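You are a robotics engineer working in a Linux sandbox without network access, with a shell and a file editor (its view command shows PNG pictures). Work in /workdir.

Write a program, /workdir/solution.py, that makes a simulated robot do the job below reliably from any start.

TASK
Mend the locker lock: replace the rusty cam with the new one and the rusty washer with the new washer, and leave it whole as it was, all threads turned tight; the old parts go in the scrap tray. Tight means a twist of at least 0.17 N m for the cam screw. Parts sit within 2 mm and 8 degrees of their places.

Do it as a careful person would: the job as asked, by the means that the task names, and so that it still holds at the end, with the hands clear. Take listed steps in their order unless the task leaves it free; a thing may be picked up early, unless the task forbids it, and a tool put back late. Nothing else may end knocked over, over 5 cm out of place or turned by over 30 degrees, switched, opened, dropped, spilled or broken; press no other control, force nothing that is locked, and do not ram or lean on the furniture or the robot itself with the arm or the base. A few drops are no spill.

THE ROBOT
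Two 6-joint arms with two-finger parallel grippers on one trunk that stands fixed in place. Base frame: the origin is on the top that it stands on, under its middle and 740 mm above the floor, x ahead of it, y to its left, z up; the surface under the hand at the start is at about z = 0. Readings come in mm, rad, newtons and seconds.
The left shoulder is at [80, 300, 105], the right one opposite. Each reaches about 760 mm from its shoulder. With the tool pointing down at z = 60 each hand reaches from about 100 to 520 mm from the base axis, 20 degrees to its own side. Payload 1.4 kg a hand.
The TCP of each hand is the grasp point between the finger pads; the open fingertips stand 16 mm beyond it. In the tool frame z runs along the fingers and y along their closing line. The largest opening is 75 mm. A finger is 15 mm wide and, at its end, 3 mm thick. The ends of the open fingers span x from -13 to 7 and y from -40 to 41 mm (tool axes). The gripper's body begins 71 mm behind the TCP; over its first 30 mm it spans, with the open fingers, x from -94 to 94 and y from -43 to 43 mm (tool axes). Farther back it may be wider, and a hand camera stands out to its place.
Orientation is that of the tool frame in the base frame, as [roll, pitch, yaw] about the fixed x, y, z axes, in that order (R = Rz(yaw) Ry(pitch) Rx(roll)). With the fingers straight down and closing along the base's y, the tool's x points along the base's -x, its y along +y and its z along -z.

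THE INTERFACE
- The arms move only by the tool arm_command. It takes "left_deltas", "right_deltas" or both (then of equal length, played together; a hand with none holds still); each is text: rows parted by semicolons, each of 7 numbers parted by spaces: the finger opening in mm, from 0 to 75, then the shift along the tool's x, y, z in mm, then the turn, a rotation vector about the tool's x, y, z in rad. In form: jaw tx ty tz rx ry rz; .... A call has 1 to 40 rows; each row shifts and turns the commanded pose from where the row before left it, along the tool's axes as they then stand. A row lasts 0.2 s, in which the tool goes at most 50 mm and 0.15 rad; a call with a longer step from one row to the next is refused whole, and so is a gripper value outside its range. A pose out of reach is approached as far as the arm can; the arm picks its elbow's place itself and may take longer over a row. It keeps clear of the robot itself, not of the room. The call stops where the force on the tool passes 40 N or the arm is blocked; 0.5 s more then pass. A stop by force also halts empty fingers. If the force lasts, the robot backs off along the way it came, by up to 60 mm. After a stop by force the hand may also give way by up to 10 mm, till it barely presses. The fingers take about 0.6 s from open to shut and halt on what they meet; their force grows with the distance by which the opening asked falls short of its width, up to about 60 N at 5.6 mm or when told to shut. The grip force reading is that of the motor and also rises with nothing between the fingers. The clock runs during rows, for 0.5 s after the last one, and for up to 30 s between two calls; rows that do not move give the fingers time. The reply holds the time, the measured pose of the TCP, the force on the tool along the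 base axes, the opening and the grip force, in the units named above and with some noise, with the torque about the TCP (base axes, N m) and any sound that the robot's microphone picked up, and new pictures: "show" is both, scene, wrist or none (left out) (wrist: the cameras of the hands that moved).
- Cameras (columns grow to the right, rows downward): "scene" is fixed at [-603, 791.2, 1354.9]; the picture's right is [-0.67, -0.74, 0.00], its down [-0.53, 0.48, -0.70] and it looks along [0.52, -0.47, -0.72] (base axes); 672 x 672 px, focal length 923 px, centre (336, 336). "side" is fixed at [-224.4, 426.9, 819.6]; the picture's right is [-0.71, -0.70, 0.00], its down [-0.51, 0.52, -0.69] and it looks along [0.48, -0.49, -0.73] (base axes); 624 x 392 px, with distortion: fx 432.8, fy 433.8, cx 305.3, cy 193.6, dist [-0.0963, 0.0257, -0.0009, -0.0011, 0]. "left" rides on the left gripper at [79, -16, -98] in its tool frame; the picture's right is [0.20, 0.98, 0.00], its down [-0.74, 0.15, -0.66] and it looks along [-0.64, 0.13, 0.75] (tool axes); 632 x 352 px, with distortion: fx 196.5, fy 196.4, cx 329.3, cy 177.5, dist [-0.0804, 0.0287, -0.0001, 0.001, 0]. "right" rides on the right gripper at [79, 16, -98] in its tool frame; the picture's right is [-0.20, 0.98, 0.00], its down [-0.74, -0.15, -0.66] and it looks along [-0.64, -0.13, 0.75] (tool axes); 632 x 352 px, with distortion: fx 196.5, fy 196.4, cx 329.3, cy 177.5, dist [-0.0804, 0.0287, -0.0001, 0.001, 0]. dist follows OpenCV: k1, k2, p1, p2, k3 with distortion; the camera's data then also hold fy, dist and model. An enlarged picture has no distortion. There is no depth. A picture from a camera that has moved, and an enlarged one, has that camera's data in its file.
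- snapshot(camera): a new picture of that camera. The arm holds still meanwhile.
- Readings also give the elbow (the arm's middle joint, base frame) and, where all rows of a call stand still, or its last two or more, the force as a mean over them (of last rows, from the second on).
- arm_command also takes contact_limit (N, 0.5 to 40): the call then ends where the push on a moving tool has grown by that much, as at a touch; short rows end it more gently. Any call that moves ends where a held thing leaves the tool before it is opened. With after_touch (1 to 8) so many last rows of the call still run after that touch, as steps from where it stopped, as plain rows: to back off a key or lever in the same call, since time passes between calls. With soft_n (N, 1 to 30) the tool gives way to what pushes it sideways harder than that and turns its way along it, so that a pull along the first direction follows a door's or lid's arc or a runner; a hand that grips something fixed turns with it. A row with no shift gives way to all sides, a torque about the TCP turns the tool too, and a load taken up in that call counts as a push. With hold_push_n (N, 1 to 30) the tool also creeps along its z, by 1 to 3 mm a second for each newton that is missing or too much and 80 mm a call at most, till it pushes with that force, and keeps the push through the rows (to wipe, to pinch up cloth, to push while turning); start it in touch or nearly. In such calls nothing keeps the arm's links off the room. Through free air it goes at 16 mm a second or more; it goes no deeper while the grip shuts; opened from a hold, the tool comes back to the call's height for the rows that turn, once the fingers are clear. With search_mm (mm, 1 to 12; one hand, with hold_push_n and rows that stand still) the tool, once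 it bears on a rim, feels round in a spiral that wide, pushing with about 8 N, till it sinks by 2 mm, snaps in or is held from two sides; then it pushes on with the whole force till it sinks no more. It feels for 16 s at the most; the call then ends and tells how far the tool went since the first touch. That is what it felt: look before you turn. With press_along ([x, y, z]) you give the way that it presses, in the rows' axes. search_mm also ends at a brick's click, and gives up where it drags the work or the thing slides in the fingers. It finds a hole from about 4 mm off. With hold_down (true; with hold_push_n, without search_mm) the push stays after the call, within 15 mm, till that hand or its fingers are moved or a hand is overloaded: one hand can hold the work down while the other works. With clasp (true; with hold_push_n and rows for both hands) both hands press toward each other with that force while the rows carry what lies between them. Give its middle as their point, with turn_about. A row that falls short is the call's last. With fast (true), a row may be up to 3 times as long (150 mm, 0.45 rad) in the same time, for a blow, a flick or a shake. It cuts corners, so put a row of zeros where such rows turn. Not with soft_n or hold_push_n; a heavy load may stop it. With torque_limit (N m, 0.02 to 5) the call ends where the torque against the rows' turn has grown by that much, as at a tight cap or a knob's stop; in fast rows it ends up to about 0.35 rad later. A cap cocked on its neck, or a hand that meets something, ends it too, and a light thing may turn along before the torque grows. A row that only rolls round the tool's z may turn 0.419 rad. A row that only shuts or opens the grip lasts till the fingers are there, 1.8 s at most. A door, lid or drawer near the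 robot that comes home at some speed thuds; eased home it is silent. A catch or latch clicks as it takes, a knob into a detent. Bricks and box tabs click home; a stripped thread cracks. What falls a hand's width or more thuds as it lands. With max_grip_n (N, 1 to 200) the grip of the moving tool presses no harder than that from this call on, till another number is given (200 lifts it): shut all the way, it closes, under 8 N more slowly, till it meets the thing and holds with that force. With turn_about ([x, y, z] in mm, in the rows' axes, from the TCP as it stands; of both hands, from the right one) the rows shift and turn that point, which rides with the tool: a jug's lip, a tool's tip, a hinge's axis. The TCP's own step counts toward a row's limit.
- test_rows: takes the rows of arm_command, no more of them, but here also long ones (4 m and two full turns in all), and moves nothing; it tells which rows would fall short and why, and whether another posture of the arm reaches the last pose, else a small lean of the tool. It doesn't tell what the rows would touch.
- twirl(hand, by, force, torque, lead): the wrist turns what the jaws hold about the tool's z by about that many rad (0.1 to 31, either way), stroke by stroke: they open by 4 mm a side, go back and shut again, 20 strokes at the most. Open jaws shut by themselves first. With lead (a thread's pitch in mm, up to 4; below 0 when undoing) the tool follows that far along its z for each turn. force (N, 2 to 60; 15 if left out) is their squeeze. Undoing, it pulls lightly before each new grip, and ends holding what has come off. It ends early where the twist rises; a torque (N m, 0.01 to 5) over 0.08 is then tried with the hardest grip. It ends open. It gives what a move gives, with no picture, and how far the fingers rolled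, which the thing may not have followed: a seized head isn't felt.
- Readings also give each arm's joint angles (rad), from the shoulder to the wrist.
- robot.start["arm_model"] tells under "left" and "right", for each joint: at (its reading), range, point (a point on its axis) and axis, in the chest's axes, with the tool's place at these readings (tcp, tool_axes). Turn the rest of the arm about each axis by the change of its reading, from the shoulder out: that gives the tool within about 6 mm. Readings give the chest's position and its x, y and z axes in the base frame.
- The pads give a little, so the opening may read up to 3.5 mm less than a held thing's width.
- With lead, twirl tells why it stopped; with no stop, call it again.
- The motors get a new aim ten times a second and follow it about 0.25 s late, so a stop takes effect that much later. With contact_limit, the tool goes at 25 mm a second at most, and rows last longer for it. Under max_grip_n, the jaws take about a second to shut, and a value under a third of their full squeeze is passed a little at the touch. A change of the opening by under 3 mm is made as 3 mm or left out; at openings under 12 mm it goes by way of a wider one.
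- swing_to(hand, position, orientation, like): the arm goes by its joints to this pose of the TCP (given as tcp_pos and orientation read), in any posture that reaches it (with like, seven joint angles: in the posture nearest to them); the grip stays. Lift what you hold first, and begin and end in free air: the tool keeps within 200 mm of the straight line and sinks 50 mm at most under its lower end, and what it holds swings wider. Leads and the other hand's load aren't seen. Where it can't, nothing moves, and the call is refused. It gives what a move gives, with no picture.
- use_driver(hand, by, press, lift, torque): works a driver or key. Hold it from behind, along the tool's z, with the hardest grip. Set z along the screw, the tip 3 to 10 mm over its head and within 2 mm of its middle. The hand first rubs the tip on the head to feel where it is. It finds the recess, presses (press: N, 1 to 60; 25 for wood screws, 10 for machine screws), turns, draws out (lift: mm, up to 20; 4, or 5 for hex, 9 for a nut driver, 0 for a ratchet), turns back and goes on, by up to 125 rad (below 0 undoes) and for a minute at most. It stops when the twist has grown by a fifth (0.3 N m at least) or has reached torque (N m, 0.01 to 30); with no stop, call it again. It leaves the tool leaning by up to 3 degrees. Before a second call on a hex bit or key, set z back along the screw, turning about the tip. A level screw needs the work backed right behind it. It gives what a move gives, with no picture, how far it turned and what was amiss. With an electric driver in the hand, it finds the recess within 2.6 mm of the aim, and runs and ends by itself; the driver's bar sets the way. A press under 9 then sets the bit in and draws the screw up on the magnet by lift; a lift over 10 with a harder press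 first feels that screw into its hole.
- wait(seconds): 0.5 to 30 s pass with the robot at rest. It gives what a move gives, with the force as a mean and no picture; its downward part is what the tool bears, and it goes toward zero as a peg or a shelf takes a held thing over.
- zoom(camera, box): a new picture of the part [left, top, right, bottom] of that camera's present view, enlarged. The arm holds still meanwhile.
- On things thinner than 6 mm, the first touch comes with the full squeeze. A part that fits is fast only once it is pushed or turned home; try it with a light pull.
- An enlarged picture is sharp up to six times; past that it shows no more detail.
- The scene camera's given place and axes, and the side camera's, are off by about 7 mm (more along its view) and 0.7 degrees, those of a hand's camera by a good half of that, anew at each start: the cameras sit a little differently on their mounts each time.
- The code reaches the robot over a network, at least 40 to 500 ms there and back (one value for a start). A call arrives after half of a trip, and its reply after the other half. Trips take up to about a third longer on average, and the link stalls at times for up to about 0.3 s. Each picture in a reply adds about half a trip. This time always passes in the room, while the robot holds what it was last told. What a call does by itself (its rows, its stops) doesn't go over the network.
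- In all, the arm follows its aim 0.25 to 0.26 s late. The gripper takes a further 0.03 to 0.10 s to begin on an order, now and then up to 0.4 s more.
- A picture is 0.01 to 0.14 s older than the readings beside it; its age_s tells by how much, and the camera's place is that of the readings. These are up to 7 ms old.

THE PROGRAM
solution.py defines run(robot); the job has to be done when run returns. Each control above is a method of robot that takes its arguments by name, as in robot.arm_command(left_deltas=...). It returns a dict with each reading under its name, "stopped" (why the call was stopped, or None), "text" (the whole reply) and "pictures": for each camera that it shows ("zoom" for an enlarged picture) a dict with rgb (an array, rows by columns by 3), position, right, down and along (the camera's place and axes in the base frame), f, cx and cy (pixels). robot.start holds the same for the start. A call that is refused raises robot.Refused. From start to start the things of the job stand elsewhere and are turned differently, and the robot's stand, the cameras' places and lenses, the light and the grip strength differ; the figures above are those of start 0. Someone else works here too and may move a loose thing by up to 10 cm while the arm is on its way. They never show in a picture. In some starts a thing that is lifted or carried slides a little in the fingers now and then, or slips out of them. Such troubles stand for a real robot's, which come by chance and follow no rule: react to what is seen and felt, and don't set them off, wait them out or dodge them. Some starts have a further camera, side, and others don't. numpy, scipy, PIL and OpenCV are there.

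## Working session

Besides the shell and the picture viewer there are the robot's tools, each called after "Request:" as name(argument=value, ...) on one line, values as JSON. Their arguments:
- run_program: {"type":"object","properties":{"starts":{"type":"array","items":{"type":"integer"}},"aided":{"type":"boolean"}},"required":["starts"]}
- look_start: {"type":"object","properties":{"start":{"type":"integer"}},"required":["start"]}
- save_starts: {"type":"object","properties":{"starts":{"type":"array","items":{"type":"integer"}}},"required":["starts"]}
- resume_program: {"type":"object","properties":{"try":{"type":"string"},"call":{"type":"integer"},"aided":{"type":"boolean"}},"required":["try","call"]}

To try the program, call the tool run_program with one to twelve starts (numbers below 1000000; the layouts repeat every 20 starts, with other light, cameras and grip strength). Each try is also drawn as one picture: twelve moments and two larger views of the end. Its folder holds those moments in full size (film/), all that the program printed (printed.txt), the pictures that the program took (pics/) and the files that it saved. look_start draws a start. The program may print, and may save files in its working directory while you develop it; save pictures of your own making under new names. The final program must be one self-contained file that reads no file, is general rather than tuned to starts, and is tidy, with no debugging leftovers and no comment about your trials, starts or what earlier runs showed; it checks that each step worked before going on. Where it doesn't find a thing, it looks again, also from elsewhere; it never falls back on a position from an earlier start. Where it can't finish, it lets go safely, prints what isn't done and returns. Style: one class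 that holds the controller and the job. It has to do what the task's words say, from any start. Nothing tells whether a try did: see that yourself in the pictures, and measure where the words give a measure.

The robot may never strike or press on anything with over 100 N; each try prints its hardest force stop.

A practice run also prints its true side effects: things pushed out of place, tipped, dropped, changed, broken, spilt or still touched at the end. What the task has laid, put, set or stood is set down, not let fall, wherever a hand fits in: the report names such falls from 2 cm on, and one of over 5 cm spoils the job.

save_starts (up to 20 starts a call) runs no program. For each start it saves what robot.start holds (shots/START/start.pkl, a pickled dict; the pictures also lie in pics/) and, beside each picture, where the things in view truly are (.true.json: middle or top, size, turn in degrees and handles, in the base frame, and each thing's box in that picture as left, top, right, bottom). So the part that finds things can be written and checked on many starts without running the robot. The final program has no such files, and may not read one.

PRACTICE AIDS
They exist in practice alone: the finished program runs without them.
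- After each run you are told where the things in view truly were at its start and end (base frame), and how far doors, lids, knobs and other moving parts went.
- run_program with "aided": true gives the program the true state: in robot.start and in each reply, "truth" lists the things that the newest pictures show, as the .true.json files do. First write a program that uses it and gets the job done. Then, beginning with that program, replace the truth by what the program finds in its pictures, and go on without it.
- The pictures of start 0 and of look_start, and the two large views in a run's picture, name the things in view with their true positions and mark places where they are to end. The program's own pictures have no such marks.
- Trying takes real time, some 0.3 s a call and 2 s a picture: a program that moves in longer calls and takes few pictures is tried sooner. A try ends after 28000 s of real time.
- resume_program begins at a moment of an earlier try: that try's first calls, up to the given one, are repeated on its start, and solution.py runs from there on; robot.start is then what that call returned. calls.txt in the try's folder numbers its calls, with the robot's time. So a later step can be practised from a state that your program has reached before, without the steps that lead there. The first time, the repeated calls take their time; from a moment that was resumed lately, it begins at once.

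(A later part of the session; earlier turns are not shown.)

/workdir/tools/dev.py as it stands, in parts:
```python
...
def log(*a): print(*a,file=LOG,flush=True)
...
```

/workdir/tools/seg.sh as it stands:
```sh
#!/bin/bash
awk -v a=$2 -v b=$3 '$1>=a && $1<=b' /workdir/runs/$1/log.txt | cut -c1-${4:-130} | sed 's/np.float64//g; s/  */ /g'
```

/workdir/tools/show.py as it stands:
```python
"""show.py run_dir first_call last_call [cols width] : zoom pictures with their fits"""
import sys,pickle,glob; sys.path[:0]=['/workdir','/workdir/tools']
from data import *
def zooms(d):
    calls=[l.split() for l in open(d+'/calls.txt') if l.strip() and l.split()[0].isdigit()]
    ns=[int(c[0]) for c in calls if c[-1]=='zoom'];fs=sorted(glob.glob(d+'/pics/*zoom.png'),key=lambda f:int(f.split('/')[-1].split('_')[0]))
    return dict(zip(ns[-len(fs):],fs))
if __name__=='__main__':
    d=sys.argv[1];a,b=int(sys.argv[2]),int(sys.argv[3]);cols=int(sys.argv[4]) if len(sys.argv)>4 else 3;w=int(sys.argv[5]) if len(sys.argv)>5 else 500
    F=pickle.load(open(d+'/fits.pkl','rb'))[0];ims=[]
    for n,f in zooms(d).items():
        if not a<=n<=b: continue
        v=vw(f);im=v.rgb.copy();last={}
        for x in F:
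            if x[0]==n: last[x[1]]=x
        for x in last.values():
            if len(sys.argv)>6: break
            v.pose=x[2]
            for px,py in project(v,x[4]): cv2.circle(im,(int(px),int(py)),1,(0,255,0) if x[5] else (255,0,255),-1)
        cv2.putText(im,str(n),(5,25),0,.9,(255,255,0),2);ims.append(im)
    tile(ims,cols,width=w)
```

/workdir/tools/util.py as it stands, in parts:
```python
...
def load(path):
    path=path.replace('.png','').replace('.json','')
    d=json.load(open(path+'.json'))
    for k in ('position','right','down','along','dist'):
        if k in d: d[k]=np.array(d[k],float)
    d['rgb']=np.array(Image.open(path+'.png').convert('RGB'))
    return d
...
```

View /workdir/pics/a.png

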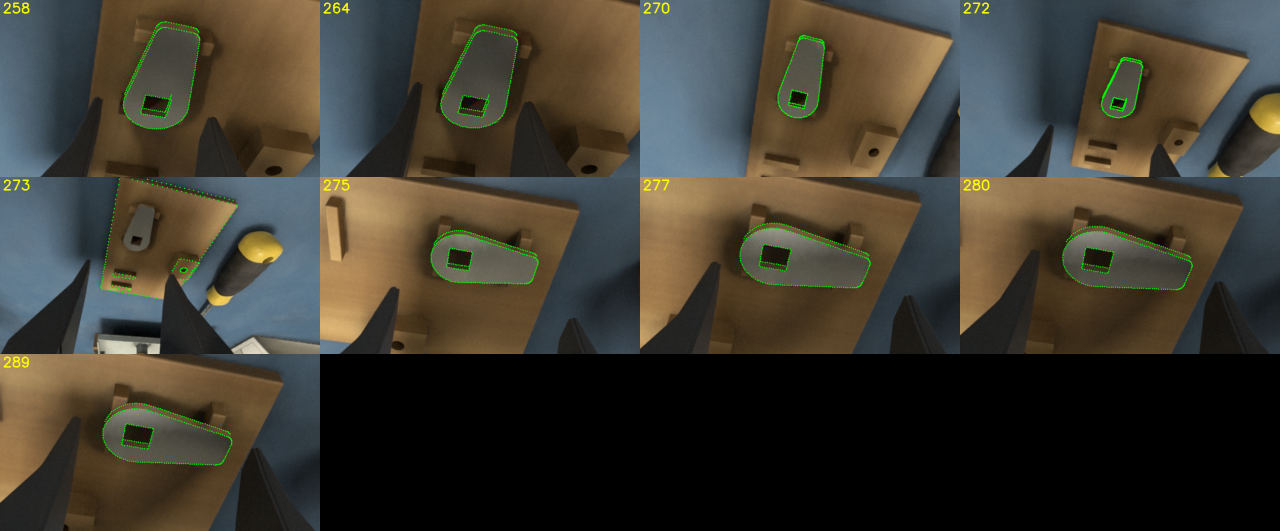

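```bash
cd /workdir; python3 - <<'EOF'
import pickle,numpy as np,re
np.set_printoptions(precision=1,suppress=True,linewidth=200,formatter={'float':lambda x:f'{x:5.1f}'})
d='runs/049_start63';N=pickle.load(open(d+'/fits.pkl','rb'))[1]
k=0;idx={}
for l in open(d+'/log.txt'):
    m=re.match(r'(\d+)\s+trim \w+ (\d+)',l)
    if m:
        n,c=int(m[1]),int(m[2])
        for j in range(c): idx[n-c+1+j]=k;k+=1
print(k,len(N))
for n in idx:
    if 257<=n<=293:
        h,s,a,b,l=N[idx[n]];print(n,s*1e3,a*1e3,b[(s>0).astype(int),np.arange(6)]*1e3,l)
EOF
```

```text
181 181
257 [  0.0  30.0   3.1 -14.4  -6.3  -1.8] [  2.3  39.3   0.4 -13.2  -6.9  -3.7] [ 10.3  24.7  12.3  21.1  23.8  11.7] True
259 [ -3.2  19.1   8.3 -18.6  -3.5  -1.6] [ -1.8  30.8   8.7 -16.1  -5.1  -0.4] [ 10.3  24.7  13.7  21.1  23.5  10.8] False
260 [  0.0 -11.0   0.0  -2.2   2.9   4.5] [  0.4 -21.4  -0.9  -0.4   3.5   4.8] [ 10.3  30.0  20.0  21.1  21.9  12.4] False
261 [  0.0   5.6   4.9  -5.5   0.0   0.0] [  1.0   9.5   5.7  -5.4  -0.9  -0.1] [ 10.3  24.7  13.7  21.1  23.5  10.8] False
262 [ -1.7  -4.3   0.0  -1.2   0.0   0.0] [ -1.1 -11.2   0.2  -1.0   1.1   0.2] [ 10.3  30.0  20.0  21.1  23.5  10.8] False
263 [  0.0   3.0   3.4  -3.6   0.0   0.0] [ -0.5   9.6   0.0   0.1  -0.9   0.4] [ 10.3  24.7  13.7  21.1  23.5  10.8] False
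265 [  0.0   1.1   0.0  -4.7  -4.6  -3.0] [  0.4   9.3   0.8  -1.5  -4.9  -0.7] [ 10.3  24.7  20.0  21.1  23.5  10.8] False
266 [  1.6  -6.9  -2.5   1.2   0.0   0.0] [  2.1 -16.1  -3.5   1.5   2.3   0.2] [  8.0  30.0  20.0  19.0  23.5  10.8] False
267 [  0.0   4.9   4.8  -3.7  -1.7   0.0] [ -2.6  11.5   5.0  -2.0  -2.5  -0.3] [ 10.3  24.7  13.7  21.1  23.5  10.8] False
268 [  2.0  -6.5   0.0  -2.2   0.0   0.0] [  0.6 -21.9  -0.7  -1.4  -0.2  -0.7] [  8.0  30.0  20.0  21.1  23.5  10.8] False
278 [  4.9  30.0   4.0 -16.6  -3.6   1.4] [  0.9  36.5   6.5 -15.0  -2.5  -0.5] [  8.0  24.7  13.7  21.1  23.5  12.4] True
279 [  3.9  -3.3   0.0  -8.5  -2.9   0.0] [  1.3  -5.3   0.5  -9.5  -6.1   0.9] [ 10.0  30.0  20.0  21.1  24.0  10.8] True
281 [  2.2  18.3   9.9 -17.0   0.0  -3.1] [  1.9  31.6   9.3 -16.4  -0.1  -1.7] [ 11.2  24.7  12.4  21.1  22.4  10.8] False
282 [  0.0 -13.0   0.0  -1.6   0.0  -4.3] [ -0.1 -22.5   1.1  -3.0   1.0   0.5] [ 10.3  29.0  20.0  21.1  22.4  10.8] False
283 [  0.0   3.1   4.4  -3.7   0.0  -2.1] [ -2.3  11.6   2.3  -4.5  -0.6  -1.1] [ 10.3  24.7  12.4  21.1  22.4  10.8] False
284 [  2.4  -5.9   0.0   2.3   0.0  -3.0] [  2.8 -15.8  -0.2   0.3  -1.4  -0.6] [ 11.2  29.0  20.0  19.0  22.4  10.8] False
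285 [  0.0   4.4   5.0  -2.4   1.9  -2.1] [ -0.3  12.9   5.9  -3.2   1.4   0.0] [ 10.3  24.7  12.4  21.1  21.9  10.8] False
286 [  0.0  -8.8   0.0   0.0   0.0  -1.9] [  2.7 -19.7   0.1   0.3   0.1   0.3] [ 10.3  29.0  20.0  21.1  22.4  10.8] False
287 [  0.0   5.8   4.1  -4.4   3.7  -0.9] [ -1.6   5.9   8.3  -5.7  -0.2  -0.4] [ 10.3  24.7  12.4  21.1  21.9  10.8] False
288 [  0.0  -4.0   0.0  -3.1   1.7  -1.4] [  1.1  -9.8  -1.6   0.1   1.3   1.9] [ 10.3  29.0  20.0  21.1  21.9  10.8] False
290 [  0.0   7.2   5.0  -7.9   0.0  -1.1] [ -0.9  14.4   7.2 -10.8   0.0  -0.6] [ 10.3  24.7  12.4  21.1  22.4  10.8] False
291 [  1.7  -6.2  -3.3   2.9   0.0  -1.9] [ -1.0 -14.1   0.6  -1.8  -0.6  -2.3] [ 11.2  29.0  20.0  19.0  22.4  10.8] False
292 [  2.3   3.5   0.0   0.8   0.0   0.0] [ -0.8   9.2  -1.1   1.0  -1.4   0.5] [ 11.2  24.7  20.0  19.0  22.4  10.8] False
293 [  2.1  -4.2   0.0   0.9   0.0  -1.0] [  0.9 -18.7  -0.3   0.6  -0.4  -1.6] [ 11.2  29.0  20.0  19.0  22.4  10.8] False
```

```bash
cd /workdir; tools/seg.sh 049_start79 121 187 | grep -v "fit BOARD"; python3 tools/show.py runs/049_start79 123 170 4 320
```

```text
121 twist 210 {'pull': 14} did 208.8 rise 11.2 w 9.1 -0.02 54.1 
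121 MARK unscrew 253.3
121 plan None
121 plan left cost 11.1 h180 l15 open 38 slack 15
124 fit ? OK 0.83 0.60 [303.02 -96.45 61.98] yaw 92.1 [-3.1 -0.6]
124 plan left cost 12.4 h180 l15 open 38 slack 8
126 fit ? OK 0.81 0.59 [300.95 -96.62 63.12] yaw 92.3 [-3.1 -0.4]
129 trim True 3 [-2.8 -0.6 -7.2] -> [-0.27 -0.7 -1.08] [-0.7 -0.9 0. ]
130 fit ? OK 0.78 0.59 [301.01 -96.37 63.03] yaw 92.3 [-3.1 -0.5]
133 trim True 3 [-1.2 0.6 -7.2] -> [-0.04 0.27 -0.63] [-1.1 -1. 0. ]
134 fit ? OK 0.77 0.59 [299.9 -96.96 63.07] yaw 92.2 [-3.2 -0.6]
136 trim True 2 [-2.2 1. -1.4] -> [-0.66 -0.55 0.42] [-1.2 -0.9 -0.1]
140 let_go ['left', 38] -> w 38.0 8.8 t 293.0
140 pick ['.', 'rusty cam'] -> False w 38.0 8.8 t 293.0
142 fit ? OK 0.61 0.60 [301.72 -95.81 62.03] yaw 92.3 [-3.5 -0.8]
142 find ['left', 'rusty cam'] -> w 38.0 8.8 t 294.1
142 plan None
142 plan left cost 17.0 h270 l15 open 59 slack 15
144 fit ? OK 0.58 0.60 [305.52 -96.41 62.78] yaw -176.5 [-4.6 0. ]
144 plan left cost 14.6 h180 l15 open 38 slack 8
146 fit ? NO 0.50 0.59 [301.86 -97.76 63.31] yaw -175.6 [-4.6 0.2]
146 fit CAM NO 0.33 0.60 [309.3 -97. 58.79] yaw -177.8 [-6.2 -2.5]
146 pick ['.', 'rusty cam'] -> False w 38.0 8.8 t 305.6
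148 fit ? OK 0.58 0.60 [302.96 -97.4 63.9 ] yaw -177.6 [-4.7 0.2]
148 find ['left', 'rusty cam'] -> w 38.0 8.8 t 307.2
148 plan None
148 plan left cost 17.8 h0 l10 open 38 slack 15
150 fit ? OK 0.56 0.58 [ 302.96 -100. 70.11] yaw 1.6 [-6.3 1.3]
150 plan left cost 17.7 h180 l10 open 38 slack 8
152 fit ? NO 0.54 0.57 [302.56 -98.93 69.97] yaw 2.1 [-5.7 1.2]
152 fit CAM NO 0.29 0.56 [302.65 -98.54 71.83] yaw 4.3 [ 0.5 10. ]
152 pick ['.', 'rusty cam'] -> False w 38.0 8.8 t 321.4
154 fit ? OK 0.56 0.55 [304.1 -97.77 70.83] yaw 2.8 [-6.4 1.1]
154 find ['left', 'rusty cam'] -> w 38.0 8.8 t 323.1
154 plan None
154 plan left cost 18.7 h0 l15 open 38 slack 15
156 fit ? OK 0.59 0.60 [306.13 -96.45 63. ] yaw -176.8 [-4.4 0.3]
156 plan left cost 16.4 h90 l10 open 59 slack 8
158 fit ? NO 0.51 0.62 [301.57 -97.14 63.66] yaw 92.7 [-4.3 -0.3]
158 fit CAM NO 0.38 0.62 [301.48 -95.99 63.27] yaw 91.6 [-5. 10.3]
158 fit CAM NO 0.32 0.58 [296.93 -91.97 69.99] yaw 80.7 [-14.6 7.5]
158 pick ['.', 'rusty cam'] -> False w 60.1 8.8 t 336.0
160 fit ? NO 0.50 0.60 [302.09 -97.11 63.12] yaw 104.0 [-4. -0.2]
160 fit CAM NO 0.39 0.53 [301.32 -94.5 65.12] yaw 91.9 [-6.3 16. ]
160 fit CAM NO 0.44 0.53 [301.4 -94.88 64.65] yaw 89.4 [-15.6 25.7]
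162 fit CAM NO 0.30 0.71 [ 299.79 -109.4 44.08] yaw 79.1 [ 0.6 10.8]
162 fit CAM NO 0.35 0.75 [300.61 -97.41 43. ] yaw -95.5 [ 15.8 -23.5]
163 fit CAM NO 0.29 0.69 [ 306.42 -138.75 7.02] yaw 95.6 [-0.1 1.6]
163 fit CAM NO 0.30 0.75 [ 301.44 -118.83 13.14] yaw -15.4 [29. -9.4]
166 fit CAM NO 0.49 0.70 [246.57 8.09 14.11] yaw 41.1 [ 4.2 -3.1]
166 fit CAM OK 0.92 0.73 [253.68 -0.55 7.53] yaw 46.0 [ 18.6 -17.3]
166 survey ['.', 'left'] -> w 60.1 8.8 t 350.1
166 find ['left', 'rusty cam'] -> w 60.1 8.8 t 350.1
166 plan None
166 plan left cost 14.5 h270 l30 open 59 slack 15
168 fit CAM OK 0.74 0.69 [244.48 -14.31 14.68] yaw 45.5 [ 17.3 -16.2]
169 plan left cost 15.8 h270 l30 open 59 slack 8
171 fit CAM OK 0.84 0.69 [242.94 -14.57 16.03] yaw 45.7 [ 17.7 -15.7]
174 trim True 3 [ 0.3 -3.9 -7.5] -> [ 0.33 -0.69 1.36] [-1.1 -0.4 0.1]
175 fit CAM OK 0.85 0.69 [242.3 -14.95 16.12] yaw 45.6 [ 17.7 -15.8]
183 trim True 8 [-2.9 1. -3.8] -> [0.38 0.05 0.8 ] [-1.3 -1. 0. ]
184 fit CAM OK 0.84 0.69 [241.76 -14.62 16.27] yaw 45.5 [ 17.7 -15.8]
185 trim True 1 [-1.1 0.5 0. ] -> [0. 0.38 0.13] [-1.3 -1. 0. ]
187 pick ['.', 'rusty cam'] -> True w 43.7 9.1 t 382.8
```

View /workdir/pics/a.png

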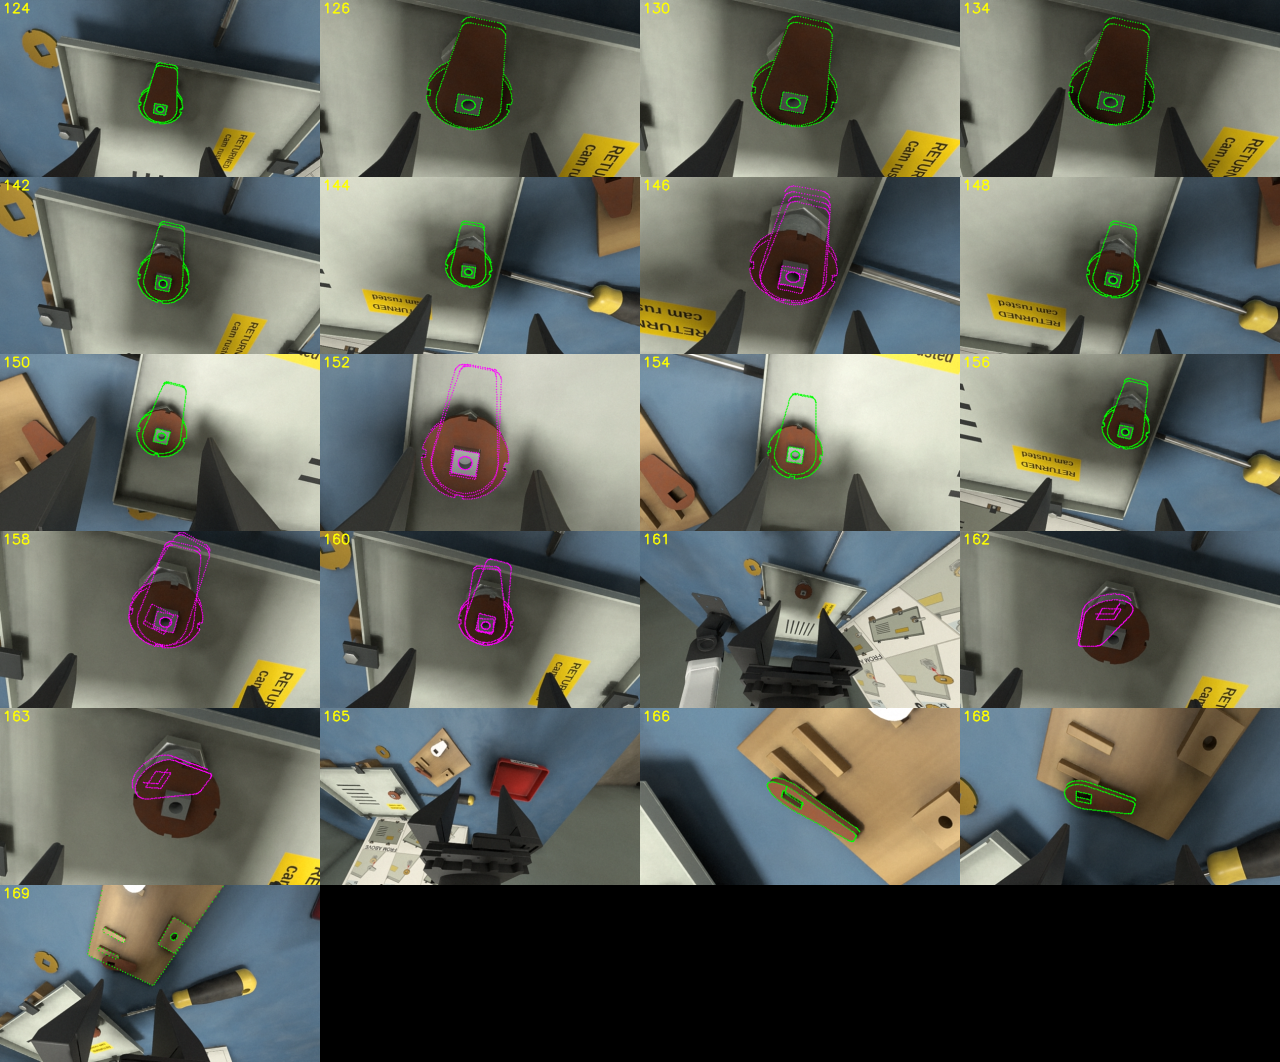

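```bash
cd /workdir; tools/seg.sh 049_start79 223 518 200 | grep -v "fit BOARD\|fit SPINDLE\|trim \w* 1 \|fit WASHER OK" | cut -c1-200 | head -70
```

```text
223 red (array([274.2, 286.5, 34.5]), 82)
223 find ['left', 'tray'] -> w 42.1 9.1 t 446.7
223 in_tray ['rusty washer'] -> True w 42.1 9.1 t 446.7
223 MARK scrap_rusty_washer 446.7
223 plan left cost 32.2 h330 l20 open 46 slack 15
225 plan left cost 44.4 h345 l25 open 46 slack 8
231 trim True 2 [-1. -0.4 -5.5] -> [-0.05 0.4 -0.04] [-1.3 -0.9 -0.8]
236 trim True 4 [-0.6 0.2 -1. ] -> [-0.36 0.7 -0.68] [-1.3 -0.8 -0.5]
238 pick ['.', 'new washer'] -> True w 30.4 9.1 t 472.9
241 fit BARE_LOCK OK 0.84 0.94 [302.89 -94.98 62.95] yaw -87.4 [-2.8 -0.7]
248 trim True 6 [ 1.9 -1.5 -6.1] -> [0.47 0.34 0.27] [-1. -0.3 0.1]
277 steer 14 none none none none -1.0,2.3,2.4 -0.9,1.7,2.7 none -1.3,2.0,2.7 -0.6,1.1,2.5 none -2.1,0.1,1.4 -1.5,0.1,1.1 -2.2,0.0,0.7 -2.2,0.0,0.8 z 0.5 []
282 fit WASHER NO 0.74 0.58 [301.13 -96.65 58.95] yaw -85.3 [-1.6 -0.4]
282 press_home False [(80.7), (71.4), (88.9), (84.3)] [] [-1.6, 2.4, 2.0] t 521.3
314 steer 14 none none none none none none none none none none none none none none z 5.6 []
319 press_home False [(84.0), (73.2), (93.4), (87.7)] [] [-2.4, 1.8, 5.6] t 555.5
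322 fit BARE_LOCK OK 0.79 0.94 [301.5 -96.49 62.5 ] yaw -87.6 [-2.6 -0.7]
344 fit WASHER NO 0.74 0.58 [299.81 -96.4 60.3 ] yaw -88.3 [-1.6 -1.9]
344 steer 10 none -0.9,-0.9,2.9 -0.8,-0.6,2.9 1.7,0.2,3.3 -0.6,-0.6,3.0 none -1.2,-0.1,2.9 -1.3,-0.5,2.3 -0.9,-0.4,2.4 z -2.1 []
349 fit WASHER NO 0.74 0.58 [300.61 -96.84 58.81] yaw -85.7 [-2.3 -0.7]
349 press_home False [(80.8), (72.8), (89.2), (84.4)] [] [-3.1, 4.6, 2.9] t 588.4
353 trim True 2 [ 0.8 -0.5 -4.7] -> [ 0.45 -0.48 -0.83] [-0.9 -0.2 0.1]
377 fit WASHER NO 0.74 0.58 [300.67 -97.01 60.33] yaw -87.3 [-1.6 -2.1]
379 fit WASHER NO 0.75 0.58 [300.96 -96.77 60.3 ] yaw -87.3 [-1.6 -2.2]
381 fit WASHER NO 0.74 0.58 [301.22 -96.54 59.85] yaw -87.3 [-1.6 -2.1]
381 steer 14 none none 0.7,0.3,6.1 0.4,1.7,6.0 none 0.5,1.4,6.2 -2.2,-0.1,4.3 -2.2,-0.3,4.2 -4.7,-0.7,2.7 none none none none z 0.4 []
386 press_home False [(82.5), (74.2), (91.3), (86.4)] [] [-1.9, 3.0, 3.7] t 625.0
389 fit BARE_LOCK OK 0.84 0.94 [301.37 -96.76 62.86] yaw -87.9 [-2.5 -0.6]
420 steer 14 0.5,2.1,2.7 none none none none -1.2,-0.9,2.8 none -0.5,-0.3,2.9 none -0.3,0.9,2.7 none none none none z 2.5 []
425 press_home False [(82.5), (74.4), (91.5), (86.4)] [] [-1.9, 2.4, 2.4] t 663.4
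433 trim True 6 [ 1.2 -0.3 -4.3] -> [ 0.43 -0.34 -0.5 ] [-0.9 -0.3 0. ]
459 steer 13 1.6,1.3,5.6 1.5,1.3,5.7 1.0,0.7,5.9 1.0,0.7,5.8 0.6,0.6,5.8 none none 0.1,1.3,5.9 -3.0,-0.2,3.7 -2.5,0.1,3.6 none none z 0.3 []
464 fit BORE OK 0.71 1.00 [299.98 -96.54 62.13] yaw -85.0 [-2.3 -1.1]
464 press_home True [(83.2), (75.2), (91.4), (86.6)] [] [-3.0, 4.1, 2.6] t 700.1
467 let_go ['left', 44] -> w 44.5 9.1 t 703.8
467 seat ['left'] -> True w 44.5 9.1 t 703.8
467 MARK fit_new_new_washer 703.8
467 plan left cost 19.9 h180 l15 open 38 slack 15
469 fit CAM OK 0.90 0.60 [194.49 55.61 21.19] yaw 123.8 [-2.8 -0.8]
470 plan left cost 16.6 h180 l15 open 38 slack 8
472 fit CAM OK 0.85 0.60 [192.1 55.44 21.84] yaw 124.0 [-3. -0.9]
484 trim False 12 [-3.1 -2.2 -8. ] -> [-0.83 1.87 -4.58] [ 0.5 0.4 -0. ]
484 pick ['.', 'new cam'] -> False w 38.5 9.1 t 727.9
486 fit CAM OK 0.92 0.59 [195.52 57.08 22.31] yaw 123.9 [-3.2 -1.2]
486 find ['left', 'new cam'] -> w 38.5 9.1 t 729.5
486 plan left cost 20.9 h180 l15 open 38 slack 15
488 fit CAM OK 0.92 0.60 [194.82 56.31 21.88] yaw 124.1 [-3.2 -1. ]
489 plan left cost 21.5 h180 l15 open 38 slack 8
491 fit CAM OK 0.84 0.60 [192.68 55.57 21.53] yaw 124.0 [-3.2 -0.6]
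503 trim False 12 [-2.2 -2.3 -9.1] -> [-1.03 1.51 -4.68] [ 0.6 -0. -0.1]
503 pick ['.', 'new cam'] -> False w 38.5 9.1 t 752.6
505 fit CAM OK 0.93 0.59 [195.4 56.75 22.37] yaw 124.0 [-3. -1.1]
505 find ['left', 'new cam'] -> w 38.5 9.1 t 754.2
505 plan right cost 21.3 h0 l0 open 38 slack 15
507 STOP stopped in row 12 (right hand): the held thing left the tool; the commanded pose is now the measured one
513 lower_screw ['.', '.', (121.91)] -> False w 38.5 0.0 t 774.9
518 withdraw [] -> w 48.6 23.9 t 786.0
```

```bash
cd /workdir; tools/seg.sh 049_start67 720 1039 | grep -v "trim\|fit OPEN_LOCK OK" | awk '/tip/{printf "%s ", $0; next}{print}' | sed 's/ tip//g; s/\[ /[/g' | cut -c1-2600; tools/seg.sh 049_start79 507 513;  sed -n '505,510p' runs/049_start79/calls.txt
```

```text
720 let_go ['left', 36] -> w 35.4 9.6 t 886.2
720 seat ['left'] -> True w 35.4 9.6 t 886.2
720 MARK fit_new_new_cam 886.2
724 fit LOOSE_SCREW OK 0.75 0.36 [302.6 -89.8 89.42] yaw 146.0 [-0.7 0.5]
726 fit LOOSE_SCREW OK 0.73 0.36 [301.03 -90.19 78.82] yaw 146.2 [-2.1 1.5]
728 [-0.4 0. 3.2] 730 [-1.2 0. 3. ] 732 [-0.7 0. 3.7] 734 [-0.8 0.3 0.8] 736 [-0.7 0.1 1.1] 738 [-0.4 0.3 1.7] 740 [-0.5 -0.1 1.7] 742 [-0.5 -0. 1.5] 744 [-0.5 -0.1 1.4] 745 [-0.5 -0.2 1.3] 747 [-0.4 -0.4 1.1] 749 [-0.4 -0.4 0.9] 751 [-0.4 -0.4 0.7] 753 [-0.4 -0.4 0.5] 754 [-0.5 -0.4 0.6] 756 [-0.5 0.3 1.7] 758 [-0.5 0.4 1.6] 760 [-0.5 0.4 1.6] 762 [-0.5 0.3 1.4] 764 [-0.6 0.3 1.4] 765 [-0.6 0.3 1.5] 767 [-0.5 0.2 1.4] 769 [-0.4 0.2 1.6] 771 [-0.3 0.2 1.7] 773 [1. -0. 2.4] 775 [0.5 -0.1 2.6] 777 [0.5 -0.1 1.8] 779 [0.5 -0.2 1.7] 781 [0.4 -0.3 1.8] 783 [0.5 -0.3 1.7] 784 [0.4 -0.3 1.8] 786 [-0.9 -0.1 1.9] 788 [-0.9 -0. 1.1] 790 [-0.8 -0. 0.1] 792 [-1.1 0.2 -0.8] 794 [-1.3 0.3 -2. ] 796 [-1.3 0.2 -2. ] 798 [-1.3 0.3 -1.9] 800 [-1.4 0.3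 -1.8] 802 [-1.3 0.3 -1.9] 804 [-1.3 0.3 -2. ] 806 [-1.3 0.3 -1.9] 808 [-1.3 0.3 -1.9] 810 [-1.3 0.3 -1.9] 812 [-1.3 0.3 -1.9] 814 [-1.3 0.3 -1.9] 816 [-1.3 0.3 -1.9] 818 [-1.3 0.3 -1.9] 820 [-1.3 0.3 -2. ] 822 [-1.2 0.3 -2. ] 824 [-1.3 0.3 -1.9] 826 [-1.3 0.3 -2. ] 828 [-1.3 0.3 -1.9] 830 [-1.3 0.4 -1.9] 832 [-1.4 0.4 -1.8] 834 [-1.3 0.3 -1.9] 836 [-1.3 0.3 -2. ] 838 [-1.3 0.3 -1.8] 840 [-1.3 0.3 -2. ] 842 [-1.3 0.3 -1.9] 844 [-1.3 0.2 -1.9] 846 [-1.3 0.2 -2. ] 848 [-1.3 0.2 -1.9] 850 [-1.3 0.2 -1.9] 852 [-1.3 0.2 -1.8] 854 [-1.4 0.2 -1.8] 855 lower_screw ['.', '.', (146.03)] -> False w 35.4 9.3 t 1010.6
859 fit LOOSE_SCREW OK 0.76 0.35 [300.79 -89.16 88.35] yaw 146.2 [0.6 -0. ]
861 fit LOOSE_SCREW OK 0.65 0.33 [301.04 -88.79 79.51] yaw 146.2 [-0.4 0.7]
864 [0.2 0.3 3.1] 866 [0.1 -0.1 1.7] 868 [-1. 0.2 1.3] 870 [-1.3 0.1 1.9] 872 [-1.5 0. 2.4] 873 [-1.5 0. 2.6] 875 [-1.4 -0.2 2.5] 877 [-0.7 -0.4 2.4] 879 [-0.7 -0.3 2.3] 881 [-0.8 -0.3 2.4] 883 [-0.8 -0.3 2.4] 885 [-0.7 -0.3 2.3] 887 [-0.8 -0.4 2.3] 889 [-0.8 -0.4 2.3] 891 [-0.8 -0.4 2.3] 893 [-0.8 -0.4 2.3] 895 [-0.8 -0.4 2.3] 897 [-0.8 -0.4 2.3] 899 [-1.3 0.6 -1.1] 901 [-1.3 0.6 -1.2] 903 [-1.3 0.6 -1.2] 905 [-1.3 0.6 -1.1] 907 [-1.3 0.6 -1.1] 909 [-1.3 0.6 -1.1] 911 [-1.3 0.6 -1.2] 913 [-1.3 0.6 -1.2] 915 [-1.3 0.6 -1.2] 917 [-1.3 0.6 -1.2] 919 [-1.3 0.6 -1.2] 921 [-1.3 0.6 -1.2] 923 [-1.3 0.6 -1.1] 925 [-1.3 0.6 -1. ] 927 [-1.3 0.6 -1.1] 929 [-1.3 0.7 -1.1] 931 [-1.2 0.6 -1.2] 933 [-1.2 0.6 -1.1] 935 [-1.2 0.6 -1.1] 937 [-1.2 0.6 -1.3] 939 [-1.3 0.7 -1.1] 941 [-1.3 0.7 -1. ] 943 [-1.2 0.7 -1.1] 945 [-1.1 0.7 -1.1] 947 [-1.1 0.6 -1.1] 949 [-1.1 0.7 -1.1] 951 [-1. 0.7 -1.1] 953 [-1. 0.7 -1. ] 955 [-1. 0.7 -1. ] 957 [-1. 0.7 -1. ] 959 [-1. 0.7 -1. ] 961 [-0.9 0.7 -1.2] 963 [-0.9 0.7 -1. ] 965 [-0.9 0.7 -1. ] 967 [-0.8 0.7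 -1. ] 969 [-0.8 0.7 -1.1] 971 [-0.8 0.7 -1.1] 973 [-0.8 0.7 -1.1] 975 [-0.8 0.6 -1.1] 977 [-0.7 0.7 -1.1] 979 [-0.7 0.7 -1.1] 981 [-0.6 0.7 -1.3] 983 [-0.6 0.7 -1.2] 985 [-0.5 0.7 -1.2] 987 [-0.6 0.8 -1.1] 989 [-0.5 0.7 -1.1] 991 [-0.5 0.7 -1.1] 993 [-0.4 0.7 -1.3] 995 [-0.4 0.8 -1.1] 997 [-0.4 0.7 -1.1] 999 [-0.3 0.7 -1.2] 1001 [-0.2 0.7 -1.2] 1003 [-0.2 0.7 -1.3] 1005 [-0.1 0.7 -1.3] 1007 [-0.1 0.7 -1.2] 1009 [-0.1 0.7 -1.1] 1011 [-0. 0.7 -1.3] 1013 [-0. 0.7 -1.3] 1015 [-0. 0.7 -1.3] 1016 lower_screw ['.', '.', (146.03)] -> False w 35.4 9.0 t 1152.0
1020 fit LOOSE_SCREW NO 0.46 0.34 [301.18 -87.11 69.74] yaw 146.8 [-16.1 11.6]
1020 lower_screw ['.', '.', (146.03)] -> False w 35.4 9.0 t 1159.1
1024 fit LOOSE_SCREW NO 0.47 0.28 [299.93 -85.73 69.95] yaw 145.7 [12.9 -6.7]
1024 lower_screw ['.', '.', (146.03)] -> False w 35.4 9.0 t 1167.2
1028 fit LOOSE_SCREW NO 0.48 0.35 [301.43 -87.11 70.52] yaw 146.8 [-16.6 13.4]
1028 lower_screw ['.', '.', (146.03)] -> False w 35.4 9.0 t 1175.0
1030 STOP stopped in row 4 (right hand): the held thing left the tool; the commanded pose is now the measured one
1034 lower_screw ['.', '.', (146.03)] -> False w 35.4 0.0 t 1184.6
1039 withdraw [] -> w 45.5 24.1 t 1195.7
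507 STOP stopped in row 12 (right hand): the held thing left the tool; the commanded pose is now the measured one
511 fit BOARD OK 0.92 0.59 [219.25 56.89 10.31] yaw 119.4 [-0.4 -1. ]
513 lower_screw ['.', '.', (121.91)] -> False w 38.5 0.0 t 774.9
505 754.3 s zoom
506 760.4 s arm_command
507 764.0 s arm_command
508 764.9 s swing_to
509 765.7 s swing_to
510 770.0 s arm_command
```

```bash
cd /workdir && wc -l src/*.py && cat src/10_geometry.py src/20_shapes.py
```

```text
   82 src/10_geometry.py
  137 src/20_shapes.py
  220 src/30_vision.py
  276 src/50_controller.py
  110 src/60_sight.py
  295 src/70_screw.py
  224 src/75_parts.py
   98 src/78_seat.py
   82 src/90_job.py
 1524 total
"""Mend the locker lock: swap its cam and washer for new ones and tighten the screw again.

Lengths are in mm, poses are 4 x 4 matrices in the base frame. A part's own frame lies in the middle
of its hole on the top face, with z up and x along the cam's tongue. The arms' readings are only
locally true, so each thing is measured with the camera of the hand that is about to touch it.
"""
from contextlib import suppress
from functools import partial
from itertools import product
from types import SimpleNamespace as Record

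import cv2
import numpy as np
from scipy.optimize import least_squares
from scipy.spatial.transform import Rotation

# ------------------------------------------------------------------------------------- geometry


def rotation(vector):
    return cv2.Rodrigues(np.asarray(vector, float).reshape(3, 1))[0]


def rotvec(matrix):
    return Rotation.from_matrix(matrix[:3, :3]).as_rotvec()


def frame(turn=np.eye(3), place=(0, 0, 0)):
    pose = np.eye(4)
    pose[:3, :3], pose[:3, 3] = turn, place
    return pose


def inverse(pose):
    return frame(pose[:3, :3].T, -pose[:3, :3].T @ pose[:3, 3])


def shift(x=0, y=0, z=0):
    return frame(place=(x, y, z))


def spin(x=0, y=0, z=0):
    """A turn by a rotation vector in degrees."""
    return frame(rotation(np.radians([x, y, z])))


def apply(pose, points):
    return np.asarray(points, float) @ pose[:3, :3].T + pose[:3, 3]


def blend(start, end, share):
    step = inverse(start) @ end
    return start @ frame(rotation(rotvec(step) * share), step[:3, 3] * share)


def yaw_of(pose):
    return np.degrees(np.arctan2(pose[1, 0], pose[0, 0]))


def tilt_of(pose):
    return np.degrees(np.arccos(min(1, abs(pose[2, 2]))))


def level(pose):
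    return shift(*pose[:3, 3]) @ spin(z=yaw_of(pose))


def wrap(degrees, period=360):
    return (degrees + period / 2) % period - period / 2


def reaching(heading, lean=0):
    """The tool pose that has the fingertips' lowest edge at the origin.

    The hand faces along the heading, with its camera behind it, and points that way by the lean.
    """
    contact = 1.4 + np.clip(lean / 6, -4, 4)
    corner = 7 if lean > 0 else -4.2
    rise = (corner - contact) * np.sin(np.radians(lean))
    return shift(z=rise) @ spin(z=heading) @ spin(y=180 - lean) @ shift(-contact, 0, -16)


# --------------------------------------------------------------------------------------- shapes


def arc(radius, first=0, last=360, centre=(0, 0)):
    angles = np.radians(np.linspace(first, last, max(4, int(abs(last - first) / 7.5)) + 1))
    return np.c_[np.cos(angles), np.sin(angles)] * radius + centre


def rectangle(length, width, centre=(0, 0)):
    return np.array([[-1, -1], [1, -1], [1, 1], [-1, 1], [-1, -1]]) * (length / 2, width / 2) + centre


def prism(outline, *heights):
    return np.vstack([np.c_[outline, np.full(len(outline), z)] for z in heights])


def edges(corners, step=.8, underside=False):
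    """Samples along a line of points: place, direction, and whether only a facing wall shows it."""
    rows, corners = [], np.asarray(corners, float)
    for a, b in zip(corners[:-1], corners[1:]):
        length = np.linalg.norm(b - a)
        count = max(1, round(length / step))
        if length > 1e-6:
            rows += [[*(a + (b - a) * (k + .5) / count), *(b - a) / length, underside]
                     for k in range(count)]
    return np.array(rows)


def plate(outlines, top, bottom, step=.8):
    return np.vstack([edges(prism(outline, z), step, z == bottom)
                      for z in (top, bottom) for outline in outlines])


def washer_outline():
    quarter = np.vstack([[[14.5, -1.5], [14.5, 1.5]], arc(15.96, 5.4, 84.6)])
    return np.vstack([quarter @ spin(z=90 * k)[:2, :2].T for k in range(4)] + [quarter[:1]])


def cam_outline():
    return np.vstack([arc(12, 80, 280), arc(3, -80, 0, (30, -4)), arc(3, 0, 80, (30, 4)),
                      arc(12, 80, 280)[:1]])


def fingertips(opening):
    """The fingers' edges that a hand's camera sees, in the tool's axes, from the fingers' end."""
    rows = []
    for side in (1, -1):
        inner = opening / 2 + .1
        for a, b, step in (((4.5, 0, 16), (-3, 0, 16), .7), ((-5.6, 0, 14.5), (-18.5, 0, 0), 1.5),
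                           ((6.7, 1.2, 15.3), (6.7, 2.1, 15.3), .15), ((7, 3.18, 13), (7.1, 5.73, -2), 1)):
            rows.append(edges((np.array([a, b]) + (0, inner, -16)) * (1, side, 1), step))
    return Record(edges=np.vstack(rows), size=35)


def finger_solids(opening):
    """Convex pieces of the two fingers, in the tool frame."""
    sections = [(16, -4.5, 3), (-10, -28, 7.5), (-58, -70, 28)]
    return [np.array([(x, side * (opening / 2 + y), z) for z, front, thick in pair
                      for x in (front, 7.2) for y in (0, thick)])
            for side in (1, -1) for pair in (sections[:2], sections[1:])]


def hand_points(opening):
    """Points on the fingers, the gripper's body and the camera's line of sight, in the tool frame."""
    fingers = [(solid[:4] + (solid[4:8] - solid[:4]) * share) * (1, side, 1)
               for solid in finger_solids(opening)[:2] for side in (1, -1)
               for share in np.linspace(0, 1, 9)]
    fingers += [(ring + ring[::-1]) / 2 for ring in fingers]
    body = list(product(np.linspace(-94, 100, 9), (-46, 0, 46), (-71, -120)))
    return np.vstack([*fingers, body, np.linspace((16, 0, 0), (50, 0, -50), 6)])


HOLE = rectangle(9.6, 9.6)[::-1]
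WASHER_OUTLINE, CAM_OUTLINE = washer_outline(), cam_outline()
PITCH = 1.
BLOCK_AT, RAILS_AT = (0, -33), [(x, 25.5) for x in (-51.5, -29.5, 15.5, 49)]

# A shape has edges, points on its face that show its colour, a size and a period of symmetry.
# A grip is a heading, an offset along x, the width between the fingers, and a cost.
WASHER = Record(edges=plate([WASHER_OUTLINE, HOLE], 0, -3), outline=WASHER_OUTLINE, size=32,
                period=90, face=arc(10)[::4],
                grips=[(heading, 0, 32, .5 if heading % 90 else 0) for heading in range(0, 360, 15)])
CAM = Record(edges=plate([CAM_OUTLINE, HOLE], 0, -3), outline=CAM_OUTLINE, size=40, period=360,
             face=np.vstack([arc(9.5)[::6], rectangle(12, 7, (21, 0))]),
             grips=[(0, 0, 24, 0), (180, 0, 24, 0), (90, 10.5, 45, 4), (270, 10.5, 45, 4)])
STACK = Record(edges=np.vstack([plate([CAM_OUTLINE], 0, -3), plate([WASHER_OUTLINE], -3, -6)]),
               solids=[prism(CAM_OUTLINE, 0, -3)], size=42, period=360,
               face=np.vstack([arc(11)[::6], rectangle(12, 7, (21, 0))]))
SCREW = Record(edges=np.vstack([plate([arc(7.5)], 1, 0), edges(prism(arc(4.5), 5)),
                                *[edges(prism(arc(5.5), z), underside=True) for z in (1, 3.8)]]),
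               solids=[prism(arc(5.5), 1, 4.4)], size=20, period=360,
               head=np.vstack([prism(arc(7.5), 0, 1), prism(arc(5.2), 5)]))
SCREW.hull = np.vstack([SCREW.head, prism(arc(2.5), -10)])
BORE = Record(edges=edges(prism(arc(2.5), -.2), .3), size=8)
SPINDLE = Record(edges=np.vstack([BORE.edges, edges(prism(rectangle(9, 9), -.2))]), size=12)
BARE_LOCK = Record(edges=np.vstack([SPINDLE.edges, edges(prism(arc(9), -6))]), size=20,
                   solids=[prism(rectangle(9, 9), -.2, -5.9)])
LOCK_WITH_WASHER = Record(edges=np.vstack([SPINDLE.edges, plate([WASHER_OUTLINE], -3, -6)]), size=32)
OPEN_LOCK = Record(edges=np.vstack([SPINDLE.edges, STACK.edges]), solids=STACK.solids, size=42)
LOOSE_SCREW = Record(edges=np.vstack([SCREW.edges, edges(prism(arc(2.25), -10), .3, underside=True)]),
                     solids=SCREW.solids + [prism(arc(7.5), 0, 1)], size=20)
BLOCK = Record(edges=np.vstack([plate([rectangle(28, 22)], 0, -12), edges(prism(arc(3.5), 0), .3)]), size=28)
TRAY = Record(edges=plate([rectangle(130, 110)], 0, -30, 4), size=150, period=180,
              face=np.vstack([rectangle(100, 80), rectangle(50, 40)]), hull=prism(rectangle(130, 110), 0, -30))
BOARD = Record(edges=np.vstack([plate([rectangle(140, 100)], 0, -8, 4),
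                                edges(prism(rectangle(28, 22, BLOCK_AT), 12), 3),
                                edges(prism(arc(3.5, centre=BLOCK_AT)[::3], 12), 2),
                                *[edges(prism(rectangle(5, 26, at), 8), 4) for at in RAILS_AT[:2]]]),
               size=100, period=360, face=np.vstack([rectangle(120, 80), rectangle(60, 30)]))

# Obstacles: the middle of the top, length, width and corner radius, in the frame of a thing.
MAST = [((0, 0, 55), 0, 0, 50), ((0, 0, 105), 0, 0, 33), ((0, 0, 900), 0, 0, 25)]
DOOR = [((-106, -21, -24), 248, 198, 0), ((0, 0, -6), 0, 0, 9),
        *[((x, -21, -12), 3, 198, 0) for x in (-228.5, 16.5)],
        *[((-106, y, -12), 248, 3, 0) for y in (-118.5, 76.5)],
        *[((-128, y, -12), 170, 26, 0) for y in (-127, 85)]]
FITTINGS = [((0, 0, 0), 140, 100, 0), ((*BLOCK_AT, 18), 28, 22, 0),
            *[((*at, 8), 5, 26, 0) for at in RAILS_AT]]
SPARE_CAM = [((10.5, 0, 0), 45, 24, 0)]
TRAY_WALLS = [*[((x, 0, 0), 3, 110, 0) for x in (-63.5, 63.5)], *[((0, y, 0), 130, 3, 0) for y in (-53.5, 53.5)]]

# How the old parts look while they lie on the spindle.
MOUNTED = {"rusty cam": Record(**vars(CAM) | vars(OPEN_LOCK)),
           "rusty washer": Record(**vars(WASHER) | {"edges": LOCK_WITH_WASHER.edges + 3 * np.eye(7)[2]})}

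# A colour is a tint and its spread.
BRASS, STEEL, RUST = (.18, .78, .18, .27), (0, .07, .13, .17), (.43, .33, .16, .18)
WOOD, RED = (.17, .33, .15, .18), (1, .1, .35, .25)

# The things to be found: shape, colour, and the heights at which the top face may lie.
THINGS = {
    "lock": (STACK, RUST, (60,)), "tray": (TRAY, RED, (30,)), "board": (BOARD, WOOD, (8,)),
    "new washer": (WASHER, BRASS, (6, 40)), "new cam": (CAM, STEEL, (4, 19, 40)),
    "rusty washer": (WASHER, RUST, (6, 40)), "rusty cam": (CAM, RUST, (6, 40)),
}
```

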